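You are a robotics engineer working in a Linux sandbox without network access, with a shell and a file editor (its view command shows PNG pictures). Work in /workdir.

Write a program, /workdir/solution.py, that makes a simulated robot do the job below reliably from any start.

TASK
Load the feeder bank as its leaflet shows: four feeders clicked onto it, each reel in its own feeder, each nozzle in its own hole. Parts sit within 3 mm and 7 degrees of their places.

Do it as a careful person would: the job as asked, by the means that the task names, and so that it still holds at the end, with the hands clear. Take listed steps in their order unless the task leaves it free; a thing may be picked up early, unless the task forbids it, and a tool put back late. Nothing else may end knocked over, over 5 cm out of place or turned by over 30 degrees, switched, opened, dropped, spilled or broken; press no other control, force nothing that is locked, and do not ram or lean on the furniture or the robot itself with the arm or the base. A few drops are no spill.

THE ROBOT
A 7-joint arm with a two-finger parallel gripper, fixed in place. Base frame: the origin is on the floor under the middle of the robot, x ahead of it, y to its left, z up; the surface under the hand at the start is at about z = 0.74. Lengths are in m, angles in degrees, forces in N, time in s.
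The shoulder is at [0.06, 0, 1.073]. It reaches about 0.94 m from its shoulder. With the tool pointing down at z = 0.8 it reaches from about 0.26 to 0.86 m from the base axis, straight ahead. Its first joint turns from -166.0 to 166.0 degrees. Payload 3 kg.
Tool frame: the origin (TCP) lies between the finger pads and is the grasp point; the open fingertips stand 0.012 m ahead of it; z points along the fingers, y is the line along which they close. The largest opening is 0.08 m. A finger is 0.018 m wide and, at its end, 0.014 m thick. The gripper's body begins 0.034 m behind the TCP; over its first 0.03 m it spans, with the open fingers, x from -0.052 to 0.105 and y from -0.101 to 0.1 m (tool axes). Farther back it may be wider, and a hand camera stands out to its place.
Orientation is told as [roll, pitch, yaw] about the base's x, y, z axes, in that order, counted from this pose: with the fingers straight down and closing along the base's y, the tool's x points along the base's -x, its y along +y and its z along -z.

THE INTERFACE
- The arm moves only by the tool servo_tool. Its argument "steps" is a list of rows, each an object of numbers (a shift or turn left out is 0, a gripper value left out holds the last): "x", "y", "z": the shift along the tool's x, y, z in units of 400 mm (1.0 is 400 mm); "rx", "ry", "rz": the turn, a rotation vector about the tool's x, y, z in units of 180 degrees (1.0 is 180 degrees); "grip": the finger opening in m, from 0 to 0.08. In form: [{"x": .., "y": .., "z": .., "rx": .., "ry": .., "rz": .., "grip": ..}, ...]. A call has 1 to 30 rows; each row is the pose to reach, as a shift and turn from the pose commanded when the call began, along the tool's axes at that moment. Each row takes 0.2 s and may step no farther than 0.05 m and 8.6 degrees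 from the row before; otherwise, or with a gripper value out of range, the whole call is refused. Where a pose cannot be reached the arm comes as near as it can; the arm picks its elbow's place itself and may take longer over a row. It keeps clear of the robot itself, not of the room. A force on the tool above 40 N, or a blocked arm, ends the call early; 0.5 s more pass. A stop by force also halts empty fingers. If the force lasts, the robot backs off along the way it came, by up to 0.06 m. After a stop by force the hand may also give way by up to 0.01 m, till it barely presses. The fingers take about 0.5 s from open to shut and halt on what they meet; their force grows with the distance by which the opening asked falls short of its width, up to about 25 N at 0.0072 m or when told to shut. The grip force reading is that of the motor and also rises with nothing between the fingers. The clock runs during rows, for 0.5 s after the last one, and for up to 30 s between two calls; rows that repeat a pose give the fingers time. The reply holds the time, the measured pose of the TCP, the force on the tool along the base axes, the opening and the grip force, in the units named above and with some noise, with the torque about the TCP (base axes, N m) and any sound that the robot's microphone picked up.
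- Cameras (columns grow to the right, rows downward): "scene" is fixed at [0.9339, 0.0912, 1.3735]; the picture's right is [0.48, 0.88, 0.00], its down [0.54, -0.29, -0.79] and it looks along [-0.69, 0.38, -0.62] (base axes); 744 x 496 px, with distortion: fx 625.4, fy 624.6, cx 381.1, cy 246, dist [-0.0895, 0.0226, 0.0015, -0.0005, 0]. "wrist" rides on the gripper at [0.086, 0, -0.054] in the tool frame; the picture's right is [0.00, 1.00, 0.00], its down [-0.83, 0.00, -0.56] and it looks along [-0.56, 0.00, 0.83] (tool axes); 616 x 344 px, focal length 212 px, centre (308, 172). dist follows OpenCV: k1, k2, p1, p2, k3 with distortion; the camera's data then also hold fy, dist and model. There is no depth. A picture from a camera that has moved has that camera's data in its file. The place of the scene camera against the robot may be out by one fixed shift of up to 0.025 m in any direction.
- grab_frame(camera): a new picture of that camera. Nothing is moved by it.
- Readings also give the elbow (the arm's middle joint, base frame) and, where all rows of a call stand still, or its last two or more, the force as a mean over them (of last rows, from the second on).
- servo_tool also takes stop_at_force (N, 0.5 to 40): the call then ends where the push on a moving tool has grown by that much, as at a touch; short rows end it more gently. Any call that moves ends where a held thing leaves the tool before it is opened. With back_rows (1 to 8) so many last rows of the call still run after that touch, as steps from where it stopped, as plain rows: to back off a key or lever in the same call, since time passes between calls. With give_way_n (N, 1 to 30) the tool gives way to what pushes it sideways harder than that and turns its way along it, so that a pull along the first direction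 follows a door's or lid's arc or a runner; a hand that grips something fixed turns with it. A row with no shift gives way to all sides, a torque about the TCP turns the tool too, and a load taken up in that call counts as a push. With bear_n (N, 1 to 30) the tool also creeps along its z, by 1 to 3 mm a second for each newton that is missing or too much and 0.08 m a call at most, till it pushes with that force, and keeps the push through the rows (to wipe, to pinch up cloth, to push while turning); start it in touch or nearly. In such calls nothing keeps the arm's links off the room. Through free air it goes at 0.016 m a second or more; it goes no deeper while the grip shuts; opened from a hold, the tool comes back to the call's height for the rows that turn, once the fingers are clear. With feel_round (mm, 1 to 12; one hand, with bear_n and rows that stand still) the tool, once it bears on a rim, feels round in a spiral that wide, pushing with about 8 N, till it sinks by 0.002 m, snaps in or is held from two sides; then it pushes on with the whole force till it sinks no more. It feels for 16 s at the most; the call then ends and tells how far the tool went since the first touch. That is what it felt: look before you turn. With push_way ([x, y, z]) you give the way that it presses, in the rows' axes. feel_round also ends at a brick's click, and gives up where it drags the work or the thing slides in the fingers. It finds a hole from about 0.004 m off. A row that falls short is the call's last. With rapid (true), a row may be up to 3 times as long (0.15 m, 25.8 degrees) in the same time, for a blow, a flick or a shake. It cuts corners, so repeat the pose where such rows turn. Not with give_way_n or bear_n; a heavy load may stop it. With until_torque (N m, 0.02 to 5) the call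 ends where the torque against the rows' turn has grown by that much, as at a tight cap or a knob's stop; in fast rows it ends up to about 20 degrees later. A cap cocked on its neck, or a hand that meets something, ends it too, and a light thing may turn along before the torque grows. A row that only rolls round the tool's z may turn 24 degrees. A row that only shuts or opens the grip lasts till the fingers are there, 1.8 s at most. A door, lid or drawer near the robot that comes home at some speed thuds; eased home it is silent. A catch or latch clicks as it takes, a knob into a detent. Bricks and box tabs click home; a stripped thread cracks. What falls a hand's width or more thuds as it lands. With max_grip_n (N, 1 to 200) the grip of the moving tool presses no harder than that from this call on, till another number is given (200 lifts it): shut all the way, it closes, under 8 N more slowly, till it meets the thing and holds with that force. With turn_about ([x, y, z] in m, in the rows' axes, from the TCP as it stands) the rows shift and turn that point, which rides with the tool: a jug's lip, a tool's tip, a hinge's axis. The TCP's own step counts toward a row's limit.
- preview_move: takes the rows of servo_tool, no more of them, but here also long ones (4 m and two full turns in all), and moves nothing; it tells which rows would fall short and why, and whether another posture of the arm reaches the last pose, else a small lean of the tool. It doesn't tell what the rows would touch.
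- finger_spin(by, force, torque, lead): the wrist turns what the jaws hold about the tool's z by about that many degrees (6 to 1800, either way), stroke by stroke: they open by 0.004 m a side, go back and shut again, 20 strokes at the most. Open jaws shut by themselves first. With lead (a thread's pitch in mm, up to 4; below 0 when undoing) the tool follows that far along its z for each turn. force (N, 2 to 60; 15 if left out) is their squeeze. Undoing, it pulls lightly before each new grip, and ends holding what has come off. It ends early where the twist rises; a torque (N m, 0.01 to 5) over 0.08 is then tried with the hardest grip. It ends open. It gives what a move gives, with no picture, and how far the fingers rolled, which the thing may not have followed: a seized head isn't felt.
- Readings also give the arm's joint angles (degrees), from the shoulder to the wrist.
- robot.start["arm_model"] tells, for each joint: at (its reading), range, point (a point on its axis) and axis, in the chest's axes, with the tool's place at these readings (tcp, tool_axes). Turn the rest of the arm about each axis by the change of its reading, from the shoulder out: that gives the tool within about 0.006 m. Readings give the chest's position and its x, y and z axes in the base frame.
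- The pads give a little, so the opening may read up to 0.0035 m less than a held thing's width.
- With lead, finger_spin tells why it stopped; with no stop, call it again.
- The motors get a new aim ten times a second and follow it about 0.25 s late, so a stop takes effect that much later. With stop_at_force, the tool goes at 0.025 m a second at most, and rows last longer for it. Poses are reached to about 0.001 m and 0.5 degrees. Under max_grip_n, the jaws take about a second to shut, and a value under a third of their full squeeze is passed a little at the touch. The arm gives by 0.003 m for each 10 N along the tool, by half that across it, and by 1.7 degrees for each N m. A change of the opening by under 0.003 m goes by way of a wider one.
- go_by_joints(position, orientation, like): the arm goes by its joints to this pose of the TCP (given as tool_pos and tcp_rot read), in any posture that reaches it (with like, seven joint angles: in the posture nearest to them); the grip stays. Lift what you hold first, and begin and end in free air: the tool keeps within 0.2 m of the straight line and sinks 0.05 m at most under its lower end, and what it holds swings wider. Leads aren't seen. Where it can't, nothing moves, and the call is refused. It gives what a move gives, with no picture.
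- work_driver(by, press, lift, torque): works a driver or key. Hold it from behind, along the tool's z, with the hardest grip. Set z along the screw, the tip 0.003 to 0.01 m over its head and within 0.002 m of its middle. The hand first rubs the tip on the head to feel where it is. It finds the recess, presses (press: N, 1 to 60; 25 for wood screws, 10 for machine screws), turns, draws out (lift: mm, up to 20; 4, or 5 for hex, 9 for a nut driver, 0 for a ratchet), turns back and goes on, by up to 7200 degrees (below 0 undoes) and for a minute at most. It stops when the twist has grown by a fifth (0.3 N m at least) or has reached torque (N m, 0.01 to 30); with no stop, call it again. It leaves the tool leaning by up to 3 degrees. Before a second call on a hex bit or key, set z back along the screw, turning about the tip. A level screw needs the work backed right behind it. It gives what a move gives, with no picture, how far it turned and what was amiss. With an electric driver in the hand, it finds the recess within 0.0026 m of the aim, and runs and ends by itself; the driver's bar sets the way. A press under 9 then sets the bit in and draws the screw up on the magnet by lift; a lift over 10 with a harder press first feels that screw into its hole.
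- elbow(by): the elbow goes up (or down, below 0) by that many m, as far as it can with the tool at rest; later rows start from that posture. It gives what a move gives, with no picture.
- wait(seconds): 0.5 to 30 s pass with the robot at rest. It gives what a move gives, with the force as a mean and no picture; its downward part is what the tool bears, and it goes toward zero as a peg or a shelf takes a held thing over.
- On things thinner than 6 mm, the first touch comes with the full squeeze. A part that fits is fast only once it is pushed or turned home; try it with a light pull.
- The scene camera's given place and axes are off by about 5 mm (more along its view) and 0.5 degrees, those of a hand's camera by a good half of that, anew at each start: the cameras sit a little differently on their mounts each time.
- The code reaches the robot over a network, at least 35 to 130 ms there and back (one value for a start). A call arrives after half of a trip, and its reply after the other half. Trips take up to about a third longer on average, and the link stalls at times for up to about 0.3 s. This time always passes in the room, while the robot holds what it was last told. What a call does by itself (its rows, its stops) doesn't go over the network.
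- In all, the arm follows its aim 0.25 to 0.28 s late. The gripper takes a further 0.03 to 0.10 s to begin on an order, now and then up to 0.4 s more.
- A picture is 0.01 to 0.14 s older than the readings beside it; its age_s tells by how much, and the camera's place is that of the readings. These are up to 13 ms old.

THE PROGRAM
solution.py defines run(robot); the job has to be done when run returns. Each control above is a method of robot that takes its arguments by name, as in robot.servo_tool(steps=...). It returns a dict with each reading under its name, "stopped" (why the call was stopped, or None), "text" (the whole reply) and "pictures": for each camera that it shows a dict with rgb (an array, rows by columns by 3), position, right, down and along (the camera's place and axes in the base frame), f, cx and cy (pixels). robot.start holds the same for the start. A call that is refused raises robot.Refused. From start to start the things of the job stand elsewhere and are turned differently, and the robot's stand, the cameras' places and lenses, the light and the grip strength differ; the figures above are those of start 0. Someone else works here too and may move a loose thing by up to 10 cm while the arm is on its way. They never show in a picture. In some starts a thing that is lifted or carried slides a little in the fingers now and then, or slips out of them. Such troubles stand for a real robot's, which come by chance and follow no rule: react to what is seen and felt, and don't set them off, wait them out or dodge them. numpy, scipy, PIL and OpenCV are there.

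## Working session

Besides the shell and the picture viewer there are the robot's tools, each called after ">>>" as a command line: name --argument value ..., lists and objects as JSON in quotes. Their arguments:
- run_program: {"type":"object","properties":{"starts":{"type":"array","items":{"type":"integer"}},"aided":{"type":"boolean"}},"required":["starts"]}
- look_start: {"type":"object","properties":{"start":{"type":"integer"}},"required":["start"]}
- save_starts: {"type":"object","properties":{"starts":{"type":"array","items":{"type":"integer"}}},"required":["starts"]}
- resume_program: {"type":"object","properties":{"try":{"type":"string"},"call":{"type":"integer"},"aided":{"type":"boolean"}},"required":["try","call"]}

Start 0 reads:
t: 0.0
tool_pos: [0.2142, 0.3907, 1.0204]
tcp_rot: [0.0, 0.0, 0.0]
force: [0.0, -0.3, -0.4]
wrist_torque: [-0.03, -0.01, 0.02]
gripper_width: 0.0798
gripper_force: 0.1
joint angles: [67.2, -18.4, 1.3, 146.4, 0.5, 52.0, 68.1]
elbow: [0.0484, -0.0203, 1.3978]
chest position: [-0.0, 0.0002, 1.0731]
chest axes: [[1.0, -0.0004, 0.0], [0.0004, 1.0, 0.0], [0.0, 0.0, 1.0]]
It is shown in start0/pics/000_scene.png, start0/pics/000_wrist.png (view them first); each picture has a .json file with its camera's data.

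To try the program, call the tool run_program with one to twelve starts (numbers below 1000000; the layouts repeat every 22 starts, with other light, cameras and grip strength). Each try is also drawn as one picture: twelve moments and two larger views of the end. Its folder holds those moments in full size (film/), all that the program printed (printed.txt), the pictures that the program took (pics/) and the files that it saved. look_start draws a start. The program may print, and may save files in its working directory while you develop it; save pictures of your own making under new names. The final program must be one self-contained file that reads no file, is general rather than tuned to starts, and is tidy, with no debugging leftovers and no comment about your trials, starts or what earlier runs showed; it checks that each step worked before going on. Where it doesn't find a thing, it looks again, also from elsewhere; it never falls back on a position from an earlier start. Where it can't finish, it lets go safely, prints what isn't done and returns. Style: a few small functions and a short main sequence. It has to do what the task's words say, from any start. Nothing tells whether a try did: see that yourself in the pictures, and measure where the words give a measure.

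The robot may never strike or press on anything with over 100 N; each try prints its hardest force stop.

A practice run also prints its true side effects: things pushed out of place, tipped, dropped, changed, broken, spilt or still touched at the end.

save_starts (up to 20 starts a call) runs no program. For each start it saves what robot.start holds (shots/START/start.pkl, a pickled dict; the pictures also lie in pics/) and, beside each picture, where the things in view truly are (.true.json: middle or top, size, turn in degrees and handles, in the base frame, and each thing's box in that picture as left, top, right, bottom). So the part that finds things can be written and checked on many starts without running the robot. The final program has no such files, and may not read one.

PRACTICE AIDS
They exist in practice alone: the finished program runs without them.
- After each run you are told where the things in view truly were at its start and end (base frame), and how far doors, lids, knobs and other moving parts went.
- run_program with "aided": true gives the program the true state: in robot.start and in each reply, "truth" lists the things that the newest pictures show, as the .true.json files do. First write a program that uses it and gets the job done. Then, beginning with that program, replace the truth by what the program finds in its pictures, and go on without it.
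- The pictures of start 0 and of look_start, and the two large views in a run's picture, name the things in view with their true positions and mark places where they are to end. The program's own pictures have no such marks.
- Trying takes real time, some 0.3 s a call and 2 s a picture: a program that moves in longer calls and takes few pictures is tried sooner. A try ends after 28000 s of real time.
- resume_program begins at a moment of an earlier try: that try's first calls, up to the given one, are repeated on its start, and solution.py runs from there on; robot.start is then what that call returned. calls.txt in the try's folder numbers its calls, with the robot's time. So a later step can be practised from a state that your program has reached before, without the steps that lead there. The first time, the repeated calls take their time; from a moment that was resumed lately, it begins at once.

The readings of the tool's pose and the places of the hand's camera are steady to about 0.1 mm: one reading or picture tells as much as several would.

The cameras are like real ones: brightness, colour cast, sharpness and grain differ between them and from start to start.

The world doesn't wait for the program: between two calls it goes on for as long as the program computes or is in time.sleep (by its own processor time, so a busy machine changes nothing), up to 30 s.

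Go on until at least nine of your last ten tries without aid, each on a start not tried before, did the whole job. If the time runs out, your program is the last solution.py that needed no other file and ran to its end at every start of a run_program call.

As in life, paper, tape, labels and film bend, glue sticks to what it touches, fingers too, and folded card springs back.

```bash
cd /workdir; ls -laR . | head -50; cat start0/pics/*.json; nproc; free -g
```

```text
.:
total 16
drwxr-xr-x  4 agent agent 4096 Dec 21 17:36 .
drwxr-xr-x 22 root  root  4096 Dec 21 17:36 ..
drwxr-xr-x  2 agent agent 4096 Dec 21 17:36 pics
drwxr-xr-x  3 agent agent 4096 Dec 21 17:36 start0

./pics:
total 8
drwxr-xr-x 2 agent agent 4096 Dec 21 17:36 .
drwxr-xr-x 4 agent agent 4096 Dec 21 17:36 ..

./start0:
total 12
drwxr-xr-x 3 agent agent 4096 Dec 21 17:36 .
drwxr-xr-x 4 agent agent 4096 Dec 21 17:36 ..
drwxr-xr-x 2 agent agent 4096 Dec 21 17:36 pics

./start0/pics:
total 768
drwxr-xr-x 2 agent agent   4096 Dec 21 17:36 .
drwxr-xr-x 3 agent agent   4096 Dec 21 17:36 ..
-rw-r--r-- 1 agent agent    276 Jan  1  1970 000_scene.json
-rw-r--r-- 1 agent agent 478121 Jan  1  1970 000_scene.png
-rw-r--r-- 1 agent agent    188 Jan  1  1970 000_wrist.json
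-rw-r--r-- 1 agent agent 287799 Jan  1  1970 000_wrist.png
{"position": [0.9339, 0.0912, 1.3735], "right": [0.4766, 0.8791, 0.0], "down": [0.5418, -0.2937, -0.7875], "along": [-0.6924, 0.3753, -0.6163], "f": 625.4, "cx": 381.1, "cy": 246.0, "fy": 624.6, "dist": [-0.0895, 0.0226, 0.0015, -0.0005, 0], "model": "radial", "age_s": 0.045}{"position": [0.1287, 0.3908, 1.074], "right": [0.0003, 1.0, 0.0003], "down": [0.8271, -0.0005, 0.562], "along": [0.562, 0.0, -0.8271], "f": 212.2, "cx": 308.0, "cy": 172.0, "age_s": 0.03}2
               total        used        free      shared  buff/cache   available
Mem:               3           0           3           0           0           3
Swap:              0           0           0
```

View /workdir/start0/pics/000_scene.png

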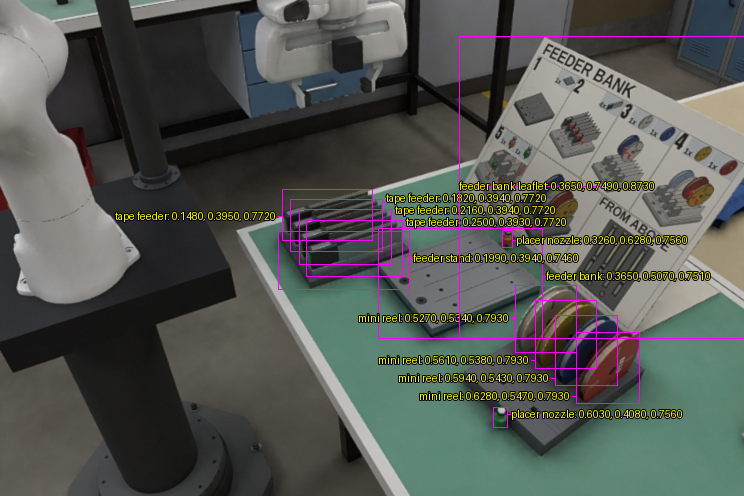

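View /workdir/start0/pics/000_wrist.png

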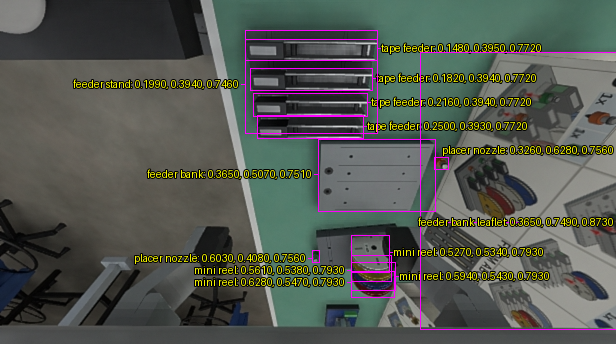

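>>> save_starts --starts '[0,1,2,3,4,5,6,7,8,9,10,11,12,13,14,15,16,17,18,19]'

```text
shots/0: start.pkl, pics/000_scene.true.json, pics/000_wrist.true.json
shots/1: start.pkl, pics/000_scene.true.json, pics/000_wrist.true.json
shots/2: start.pkl, pics/000_scene.true.json, pics/000_wrist.true.json
shots/3: start.pkl, pics/000_scene.true.json, pics/000_wrist.true.json
shots/4: start.pkl, pics/000_scene.true.json, pics/000_wrist.true.json
shots/5: start.pkl, pics/000_scene.true.json, pics/000_wrist.true.json
shots/6: start.pkl, pics/000_scene.true.json, pics/000_wrist.true.json
shots/7: start.pkl, pics/000_scene.true.json, pics/000_wrist.true.json
shots/8: start.pkl, pics/000_scene.true.json, pics/000_wrist.true.json
shots/9: start.pkl, pics/000_scene.true.json, pics/000_wrist.true.json
shots/10: start.pkl, pics/000_scene.true.json, pics/000_wrist.true.json
shots/11: start.pkl, pics/000_scene.true.json, pics/000_wrist.true.json
shots/12: start.pkl, pics/000_scene.true.json, pics/000_wrist.true.json
shots/13: start.pkl, pics/000_scene.true.json, pics/000_wrist.true.json
shots/14: start.pkl, pics/000_scene.true.json, pics/000_wrist.true.json
shots/15: start.pkl, pics/000_scene.true.json, pics/000_wrist.true.json
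shots/16: start.pkl, pics/000_scene.true.json, pics/000_wrist.true.json
shots/17: start.pkl, pics/000_scene.true.json, pics/000_wrist.true.json
shots/18: start.pkl, pics/000_scene.true.json, pics/000_wrist.true.json
shots/19: start.pkl, pics/000_scene.true.json, pics/000_wrist.true.json
```

```bash
cd /workdir; ls shots/0 shots/0/pics; cat shots/0/pics/000_scene.true.json; echo; python3 -c "
import pickle
d=pickle.load(open('shots/0/start.pkl','rb'))
for k,v in d.items():
    if k=='pictures':
        for c,p in v.items(): print(c,{a:(b if a!='rgb' else b.shape) for a,b in p.items()})
    else: print(k,v)
"; python3 -c "import cv2,scipy,numpy,sys;print(cv2.__version__,scipy.__version__,numpy.__version__,sys.version)"; pip list 2>/dev/null
```

```text
shots/0:
pics
start.pkl

shots/0/pics:
000_scene.json
000_scene.png
000_scene.true.json
000_wrist.json
000_wrist.png
000_wrist.true.json
{"time_s": 0.0, "things": [{"name": "feeder bank", "centre": [0.365, 0.507, 0.751], "size": [0.156, 0.19, 0.022], "yaw": 0.0, "tilt": 0, "foot_top_z": [0.74, 0.762], "box": [378, 228, 542, 338]}, {"name": "mini reel", "centre": [0.594, 0.543, 0.793], "size": [0.011, 0.1, 0.1], "yaw": 8.0, "tilt": 1, "foot_top_z": [0.742, 0.844], "box": [555, 315, 617, 385]}, {"name": "mini reel", "centre": [0.527, 0.534, 0.793], "size": [0.011, 0.1, 0.1], "yaw": 8.0, "tilt": 1, "foot_top_z": [0.742, 0.844], "box": [515, 285, 576, 352]}, {"name": "mini reel", "centre": [0.628, 0.547, 0.793], "size": [0.011, 0.1, 0.1], "yaw": 8.0, "tilt": 1, "foot_top_z": [0.742, 0.844], "box": [576, 332, 639, 403]}, {"name": "mini reel", "centre": [0.561, 0.538, 0.793], "size": [0.011, 0.1, 0.1], "yaw": 8.0, "tilt": 1, "foot_top_z": [0.742, 0.844], "box": [535, 300, 596, 368]}, {"name": "placer nozzle", "centre": [0.603, 0.408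, 0.756], "size": [0.016, 0.016, 0.032], "yaw": 84.0, "tilt": 0, "foot_top_z": [0.74, 0.772], "box": [493, 407, 507, 427]}, {"name": "placer nozzle", "centre": [0.326, 0.628, 0.756], "size": [0.016, 0.016, 0.032], "yaw": 79.0, "tilt": 0, "foot_top_z": [0.74, 0.772], "box": [502, 230, 512, 247]}, {"name": "tape feeder", "centre": [0.148, 0.395, 0.772], "size": [0.018, 0.152, 0.054], "yaw": -1.0, "tilt": 0, "foot_top_z": [0.745, 0.799], "box": [282, 189, 372, 240]}, {"name": "tape feeder", "centre": [0.182, 0.394, 0.772], "size": [0.018, 0.152, 0.054], "yaw": -1.0, "tilt": 0, "foot_top_z": [0.745, 0.799], "box": [290, 199, 382, 251]}, {"name": "tape feeder", "centre": [0.216, 0.394, 0.772], "size": [0.018, 0.152, 0.054], "yaw": -1.0, "tilt": 0, "foot_top_z": [0.745, 0.799], "box": [299, 209, 391, 264]}, {"name": "tape feeder", "centre": [0.25, 0.393, 0.772], "size": [0.018, 0.152, 0.054], "yaw": -1.0, "tilt": 0, "foot_top_z": [0.745, 0.799], "box": [306, 220, 402, 276]}, {"name": "feeder stand", "centre": [0.199, 0.394, 0.746], "size": [0.14, 0.17, 0.013], "yaw": -1.0, "tilt": 0, "foot_top_z": [0.74, 0.753], "box": [278, 231, 409, 289]}, {"name": "feeder bank leaflet", "centre": [0.365, 0.749, 0.873], "size": [0.42, 0.193, 0.265], "yaw": 0.0, "tilt": 0, "foot_top_z": [0.74, 1.005], "box": [459, 36, 767, 338]}]}
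stopped None
text t: 0.0
tool_pos: [0.2142, 0.3907, 1.0204]
tcp_rot: [0.0, 0.0, 0.0]
force: [0.0, -0.3, -0.4]
wrist_torque: [-0.03, -0.01, 0.02]
gripper_width: 0.0798
gripper_force: 0.1
joint angles: [67.2, -18.4, 1.3, 146.4, 0.5, 52.0, 68.1]
elbow: [0.0484, -0.0203, 1.3978]
chest position: [-0.0, 0.0002, 1.0731]
chest axes: [[1.0, -0.0004, 0.0], [0.0004, 1.0, 0.0], [0.0, 0.0, 1.0]]
t 0.0
tool_pos [0.2142, 0.3907, 1.0204]
tcp_rot [0.0, 0.0, 0.0]
force [0.0, -0.3, -0.4]
wrist_torque [-0.03, -0.01, 0.02]
gripper_width 0.0798
gripper_force 0.1
joint angles [67.2, -18.4, 1.3, 146.4, 0.5, 52.0, 68.1]
elbow [0.0484, -0.0203, 1.3978]
chest position [-0.0, 0.0002, 1.0731]
chest axes [[1.0, -0.0004, 0.0], [0.0004, 1.0, 0.0], [0.0, 0.0, 1.0]]
scene {'position': array([0.9339, 0.0912, 1.3735]), 'right': array([0.4766, 0.8791, 0.    ]), 'down': array([ 0.5418, -0.2937, -0.7875]), 'along': array([-0.6924,  0.3753, -0.6163]), 'f': 625.4, 'cx': 381.1, 'cy': 246.0, 'fy': 624.6, 'dist': array([-0.0895,  0.0226,  0.0015, -0.0005,  0.    ]), 'model': 'radial', 'age_s': 0.045, 'rgb': (496, 744, 3)}
wrist {'position': array([0.1287, 0.3908, 1.074 ]), 'right': array([3.e-04, 1.e+00, 3.e-04]), 'down': array([ 8.271e-01, -5.000e-04,  5.620e-01]), 'along': array([ 0.562 ,  0.    , -0.8271]), 'f': 212.2, 'cx': 308.0, 'cy': 172.0, 'age_s': 0.03, 'rgb': (344, 616, 3)}
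arm_model {'at': [67.15, -18.36, 1.33, 146.36, 0.53, 52.0, 68.11], 'range': [[-164.0, 164.0], [-99.0, 99.0], [-164.0, 164.0], [6.0, 174.0], [-164.0, 164.0], [-33.0, 179.0], [-209.0, 119.0]], 'point': [[0.06, 0.0, 0.0], [0.06, 0.0, 0.0], [0.0214, -0.0917, 0.2999], [0.05, -0.0189, 0.3259], [0.1811, 0.3093, 0.1545], [0.1811, 0.3093, 0.1545], [0.214, 0.3909, 0.0475]], 'axis': [[0.0, 0.0, 1.0], [-0.9216, 0.3883, 0.0], [-0.1223, -0.2903, 0.9491], [-0.9298, 0.3679, -0.0073], [0.2941, 0.7311, -0.6157], [-0.9278, 0.3732, 0.0], [0.0, 0.0, -1.0]], 'slides': [False, False, False, False, False, False, False], 'tcp': [0.214, 0.3909, -0.0525], 'tool_axes': [[-1.0, 0.0003, 0.0], [0.0003, 1.0, 0.0], [0.0, 0.0, -1.0]]}
4.12.0 1.16.1 2.3.5 3.13.15 (main, Aug  5 2026, 12:25:43) [GCC 15.3.0]
```

```bash
cd /workdir; mkdir -p v; python3 -c "
import cv2,numpy as np
for g in range(0,20,4):
    ims=[cv2.imread(f'shots/{i}/pics/000_scene.png') for i in range(g,g+4)]
    ims=[cv2.resize(i,(744,496)) for i in ims]
    cv2.imwrite(f'v/sc{g}.png',np.vstack([np.hstack(ims[:2]),np.hstack(ims[2:])]))
im=cv2.imread('shots/0/pics/000_scene.png')
cv2.imwrite('v/a.png',cv2.resize(im[20:470,260:744],None,fx=3,fy=3,interpolation=cv2.INTER_CUBIC))
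im=cv2.imread('shots/0/pics/000_wrist.png')
cv2.imwrite('v/b.png',cv2.resize(im[:,200:],None,fx=3.5,fy=3.5,interpolation=cv2.INTER_CUBIC))
import json,pickle
for i in range(20):
    d=pickle.load(open(f'shots/{i}/start.pkl','rb'))
    print(i,d['tool_pos'],d['tcp_rot'],d['joint angles'],d['chest position'],[(c,p['rgb'].shape,p['f'],p.get('dist')is not None) for c,p in d['pictures'].items()], d['pictures']['scene']['position'])
    t=json.load(open(f'shots/{i}/pics/000_scene.true.json'))['things']
    for x in t: print('    ',x['name'],x['centre'],x['size'],x['yaw'],x['tilt'])
" > v/list.txt; head -70 v/list.txt; grep -v '^  ' v/list.txt
```

```text
0 [0.2142, 0.3907, 1.0204] [0.0, 0.0, 0.0] [67.2, -18.4, 1.3, 146.4, 0.5, 52.0, 68.1] [-0.0, 0.0002, 1.0731] [('scene', (496, 744, 3), 625.4, True), ('wrist', (344, 616, 3), 212.2, False)] [0.9339 0.0912 1.3735]
     feeder bank [0.365, 0.507, 0.751] [0.156, 0.19, 0.022] 0.0 0
     mini reel [0.594, 0.543, 0.793] [0.011, 0.1, 0.1] 8.0 1
     mini reel [0.527, 0.534, 0.793] [0.011, 0.1, 0.1] 8.0 1
     mini reel [0.628, 0.547, 0.793] [0.011, 0.1, 0.1] 8.0 1
     mini reel [0.561, 0.538, 0.793] [0.011, 0.1, 0.1] 8.0 1
     placer nozzle [0.603, 0.408, 0.756] [0.016, 0.016, 0.032] 84.0 0
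     placer nozzle [0.326, 0.628, 0.756] [0.016, 0.016, 0.032] 79.0 0
     tape feeder [0.148, 0.395, 0.772] [0.018, 0.152, 0.054] -1.0 0
     tape feeder [0.182, 0.394, 0.772] [0.018, 0.152, 0.054] -1.0 0
     tape feeder [0.216, 0.394, 0.772] [0.018, 0.152, 0.054] -1.0 0
     tape feeder [0.25, 0.393, 0.772] [0.018, 0.152, 0.054] -1.0 0
     feeder stand [0.199, 0.394, 0.746] [0.14, 0.17, 0.013] -1.0 0
     feeder bank leaflet [0.365, 0.749, 0.873] [0.42, 0.193, 0.265] 0.0 0
1 [0.436, 0.2165, 1.0798] [0.0, 0.0, 0.0] [29.4, -20.0, 0.5, 138.6, 0.2, 61.4, 29.8] [-0.0, 0.0001, 1.073] [('scene', (496, 744, 3), 625.4, True), ('wrist', (344, 616, 3), 212.2, False)] [ 0.7836 -0.6186  1.3335]
     feeder bank [0.612, 0.143, 0.751] [0.156, 0.19, 0.022] -42.0 0
     mini reel [0.77, -0.011, 0.793] [0.011, 0.1, 0.1] -39.0 1
     mini reel [0.717, 0.031, 0.793] [0.011, 0.1, 0.1] -39.0 1
     mini reel [0.797, -0.033, 0.793] [0.011, 0.1, 0.1] -39.0 1
     mini reel [0.744, 0.01, 0.793] [0.011, 0.1, 0.1] -39.0 1
     placer nozzle [0.859, 0.04, 0.756] [0.016, 0.016, 0.032] -168.0 0
     placer nozzle [0.578, -0.054, 0.756] [0.016, 0.016, 0.032] 102.0 0
     tape feeder [0.429, 0.314, 0.772] [0.018, 0.152, 0.054] -45.0 0
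     tape feeder [0.363, 0.16, 0.749] [0.018, 0.152, 0.054] -143.0 90
     tape feeder [0.477, 0.266, 0.772] [0.018, 0.152, 0.054] -45.0 0
     tape feeder [0.502, 0.03, 0.749] [0.018, 0.152, 0.054] -117.0 90
     feeder stand [0.465, 0.278, 0.746] [0.14, 0.17, 0.013] -45.0 0
     feeder bank leaflet [0.752, 0.307, 0.873] [0.42, 0.193, 0.265] -45.0 0
2 [0.4476, 0.221, 1.0554] [0.0, 0.0, 0.0] [29.2, -16.4, 0.5, 138.9, 0.2, 57.5, 29.6] [-0.0001, 0.0001, 1.0729] [('scene', (496, 744, 3), 625.4, True), ('wrist', (344, 616, 3), 212.2, False)] [0.9221 0.1744 1.5098]
     feeder bank [0.38, 0.504, 0.751] [0.156, 0.19, 0.022] 178.0 0
     mini reel [0.572, 0.466, 0.793] [0.011, 0.1, 0.1] -2.0 1
     mini reel [0.504, 0.469, 0.793] [0.011, 0.1, 0.1] -2.0 1
     mini reel [0.606, 0.465, 0.793] [0.011, 0.1, 0.1] -2.0 1
     mini reel [0.538, 0.468, 0.793] [0.011, 0.1, 0.1] -2.0 1
     placer nozzle [0.271, 0.481, 0.756] [0.016, 0.016, 0.032] 18.0 0
     placer nozzle [0.68, 0.559, 0.756] [0.016, 0.016, 0.032] -74.0 0
     tape feeder [0.124, 0.544, 0.772] [0.018, 0.152, 0.054] -5.0 0
     tape feeder [0.208, 0.341, 0.749] [0.018, 0.152, 0.054] -64.0 90
     tape feeder [0.192, 0.538, 0.772] [0.018, 0.152, 0.054] -5.0 0
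     tape feeder [0.225, 0.535, 0.772] [0.018, 0.152, 0.054] -5.0 0
     reel stand [0.554, 0.436, 0.751] [0.136, 0.186, 0.023] -2.0 0
3 [0.4142, -0.0825, 1.0138] [0.0, 0.0, 0.0] [-12.4, -28.6, -0.8, 156.2, -0.5, 52.4, -12.8] [0.0, -0.0, 1.0731] [('scene', (496, 744, 3), 591.4, True), ('wrist', (344, 616, 3), 212.2, False)] [ 0.7996 -0.4407  1.4839]
     feeder bank [0.627, 0.027, 0.751] [0.156, 0.19, 0.022] -44.0 0
     mini reel [0.787, -0.083, 0.793] [0.011, 0.1, 0.1] -45.0 1
     mini reel [0.739, -0.035, 0.793] [0.011, 0.1, 0.1] -45.0 1
     mini reel [0.811, -0.107, 0.793] [0.011, 0.1, 0.1] -45.0 1
     mini reel [0.763, -0.059, 0.793] [0.011, 0.1, 0.1] -45.0 1
     placer nozzle [0.64, -0.166, 0.756] [0.016, 0.016, 0.032] 99.0 0
     placer nozzle [0.794, 0.023, 0.756] [0.016, 0.016, 0.032] 112.0 0
     tape feeder [0.406, 0.173, 0.772] [0.018, 0.152, 0.054] -50.0 0
     tape feeder [0.428, 0.147, 0.772] [0.018, 0.152, 0.054] -50.0 0
     tape feeder [0.45, 0.121, 0.772] [0.018, 0.152, 0.054] -50.0 0
     tape feeder [0.472, 0.095, 0.772] [0.018, 0.152, 0.054] -50.0 0
     feeder stand [0.439, 0.134, 0.746] [0.14, 0.17, 0.013] -50.0 0
     reel stand [0.753, -0.093, 0.751] [0.136, 0.186, 0.023] -45.0 0
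4 [0.1865, 0.4529, 1.0381] [0.0, 0.0, 0.0] [73.8, -11.0, 0.6, 136.1, 0.1, 54.8, 74.3] [-0.0002, 0.0002, 1.0732] [('scene', (496, 744, 3), 575.6, True), ('wrist', (344, 616, 3), 212.2, False)] [ 0.6662 -0.1945  1.3184]
     feeder bank [0.403, 0.452, 0.751] [0.156, 0.19, 0.022] 127.0 0
     mini reel [0.61, 0.377, 0.793] [0.011, 0.1, 0.1] -45.0 1
     mini reel [0.562, 0.425, 0.793] [0.011, 0.1, 0.1] -45.0 1
     mini reel [0.634, 0.353, 0.793] [0.011, 0.1, 0.1] -45.0 1
     mini reel [0.586, 0.401, 0.793] [0.011, 0.1, 0.1] -45.0 1
     placer nozzle [0.559, 0.227, 0.756] [0.016, 0.016, 0.032] -5.0 0
     placer nozzle [0.692, 0.367, 0.756] [0.016, 0.016, 0.032] 140.0 0
     tape feeder [0.278, 0.675, 0.772] [0.018, 0.152, 0.054] -43.0 0
     tape feeder [0.303, 0.652, 0.772] [0.018, 0.152, 0.054] -43.0 0
     tape feeder [0.327, 0.628, 0.772] [0.018, 0.152, 0.054] -43.0 0
     tape feeder [0.352, 0.605, 0.772] [0.018, 0.152, 0.054] -43.0 0
     feeder stand [0.315, 0.64, 0.746] [0.14, 0.17, 0.013] -43.0 0
5 [0.3808, 0.2848, 1.069] [0.0, 0.0, 0.0] [39.5, -20.3, 2.0, 140.5, 0.8, 59.8, 41.0] [0.0, 0.0001, 1.073] [('scene', (496, 744, 3), 625.4, True), ('wrist', (344, 616, 3), 212.2, False)] [0.8655 0.0481 1.5408]
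     feeder bank [0.461, 0.489, 0.751] [0.156, 0.19, 0.022] -2.0 0
0 [0.2142, 0.3907, 1.0204] [0.0, 0.0, 0.0] [67.2, -18.4, 1.3, 146.4, 0.5, 52.0, 68.1] [-0.0, 0.0002, 1.0731] [('scene', (496, 744, 3), 625.4, True), ('wrist', (344, 616, 3), 212.2, False)] [0.9339 0.0912 1.3735]
1 [0.436, 0.2165, 1.0798] [0.0, 0.0, 0.0] [29.4, -20.0, 0.5, 138.6, 0.2, 61.4, 29.8] [-0.0, 0.0001, 1.073] [('scene', (496, 744, 3), 625.4, True), ('wrist', (344, 616, 3), 212.2, False)] [ 0.7836 -0.6186  1.3335]
2 [0.4476, 0.221, 1.0554] [0.0, 0.0, 0.0] [29.2, -16.4, 0.5, 138.9, 0.2, 57.5, 29.6] [-0.0001, 0.0001, 1.0729] [('scene', (496, 744, 3), 625.4, True), ('wrist', (344, 616, 3), 212.2, False)] [0.9221 0.1744 1.5098]
3 [0.4142, -0.0825, 1.0138] [0.0, 0.0, 0.0] [-12.4, -28.6, -0.8, 156.2, -0.5, 52.4, -12.8] [0.0, -0.0, 1.0731] [('scene', (496, 744, 3), 591.4, True), ('wrist', (344, 616, 3), 212.2, False)] [ 0.7996 -0.4407  1.4839]
4 [0.1865, 0.4529, 1.0381] [0.0, 0.0, 0.0] [73.8, -11.0, 0.6, 136.1, 0.1, 54.8, 74.3] [-0.0002, 0.0002, 1.0732] [('scene', (496, 744, 3), 575.6, True), ('wrist', (344, 616, 3), 212.2, False)] [ 0.6662 -0.1945  1.3184]
5 [0.3808, 0.2848, 1.069] [0.0, 0.0, 0.0] [39.5, -20.3, 2.0, 140.5, 0.8, 59.8, 41.0] [0.0, 0.0001, 1.073] [('scene', (496, 744, 3), 625.4, True), ('wrist', (344, 616, 3), 212.2, False)] [0.8655 0.0481 1.5408]
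6 [0.4917, 0.179, 1.0095] [0.0, 0.0, 0.0] [22.5, -9.1, 0.1, 138.8, 0.0, 50.3, 22.6] [0.0, 0.0, 1.073] [('scene', (496, 744, 3), 600.0, True), ('wrist', (344, 616, 3), 212.2, False)] [0.8847 0.2664 1.4549]
7 [0.4791, 0.1769, 1.0513] [0.0, 0.0, 0.0] [22.4, -14.6, 0.5, 137.8, 0.1, 56.8, 22.8] [0.0, -0.0001, 1.073] [('scene', (496, 744, 3), 495.6, True), ('wrist', (344, 616, 3), 212.2, False)] [-0.329   0.4389  1.4758]
8 [0.3749, 0.308, 1.09] [0.0, 0.0, 0.0] [42.9, -19.4, 1.4, 136.5, 0.5, 62.9, 44.0] [0.0, -0.0, 1.0731] [('scene', (496, 744, 3), 521.6, True), ('wrist', (344, 616, 3), 212.2, False)] [ 0.8515 -0.7158  1.3311]
9 [0.5108, 0.1166, 1.0055] [0.0, 0.0, 0.0] [14.4, -9.1, 0.1, 139.4, 0.0, 49.7, 14.5] [0.0001, -0.0, 1.0731] [('scene', (496, 744, 3), 625.4, True), ('wrist', (344, 616, 3), 212.2, False)] [ 0.6193 -0.6638  1.4708]
10 [0.4399, 0.2047, 1.0478] [0.0, 0.0, 0.0] [26.8, -18.5, 1.5, 142.1, 0.6, 56.4, 27.9] [-0.0001, 0.0001, 1.0728] [('scene', (496, 744, 3), 625.4, True), ('wrist', (344, 616, 3), 212.2, False)] [0.6735 0.1    1.5292]
11 [0.5093, 0.2322, 0.9887] [0.0, 0.0, -0.1] [26.7, -1.0, 0.7, 132.9, 0.0, 48.1, 27.4] [-0.0001, -0.0001, 1.0728] [('scene', (496, 744, 3), 625.4, True), ('wrist', (344, 616, 3), 212.2, False)] [ 1.0476 -0.0376  1.3505]
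12 [0.4564, 0.3119, 1.0865] [0.0, 0.0, 0.0] [37.7, -8.0, 0.5, 125.5, 0.1, 62.5, 38.2] [0.0001, 0.0003, 1.073] [('scene', (496, 744, 3), 542.2, True), ('wrist', (344, 616, 3), 212.2, False)] [0.9012 0.1564 1.5259]
13 [-0.0502, 0.372, 1.0725] [0.0, 0.0, 0.0] [89.4, -29.3, 15.9, 146.6, 8.7, 62.1, 99.3] [0.0001, -0.0, 1.0729] [('scene', (496, 744, 3), 528.8, True), ('wrist', (344, 616, 3), 212.2, False)] [0.8585 0.2297 1.5686]
14 [0.4154, 0.3755, 1.0003] [0.0, 0.0, 0.0] [45.9, -0.3, 0.6, 130.0, 0.0, 50.3, 46.6] [-0.0001, -0.0, 1.0731] [('scene', (496, 744, 3), 625.4, True), ('wrist', (344, 616, 3), 212.2, False)] [-0.5056  0.6561  1.6124]
15 [-0.0315, 0.4665, 1.0021] [0.0, 0.0, 0.0] [33.3, -17.9, 66.4, 137.1, 20.9, 52.1, 85.5] [-0.0001, -0.0, 1.0728] [('scene', (496, 744, 3), 615.4, True), ('wrist', (344, 616, 3), 212.2, False)] [ 0.3926 -0.0549  1.2875]
16 [0.5062, 0.0648, 1.0691] [0.0, 0.0, 0.0] [8.2, -16.4, 0.1, 136.8, 0.0, 59.6, 8.3] [-0.0001, -0.0, 1.073] [('scene', (496, 744, 3), 625.4, True), ('wrist', (344, 616, 3), 212.2, False)] [ 0.9764 -0.1963  1.8077]
17 [0.3056, 0.4482, 0.9906] [0.0, 0.0, 0.0] [61.3, -0.4, 0.0, 131.8, 0.0, 48.6, 61.3] [-0.0, -0.0, 1.0731] [('scene', (496, 744, 3), 625.4, True), ('wrist', (344, 616, 3), 212.2, False)] [0.8578 0.0828 1.4056]
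18 [-0.0945, 0.4819, 1.089] [0.0, 0.0, 0.0] [60.2, -11.3, 45.3, 124.8, 9.0, 63.5, 100.9] [0.0001, -0.0002, 1.0729] [('scene', (496, 744, 3), 469.6, True), ('wrist', (344, 616, 3), 212.2, False)] [-0.2602  0.7669  1.576 ]
19 [0.4118, -0.2565, 1.01] [0.0, 0.0, 0.0] [11.3, -21.2, -46.7, 143.9, -19.3, 52.7, -21.3] [0.0001, 0.0, 1.073] [('scene', (496, 744, 3), 625.4, True), ('wrist', (344, 616, 3), 212.2, False)] [-0.0946  0.2705  1.3065]
```

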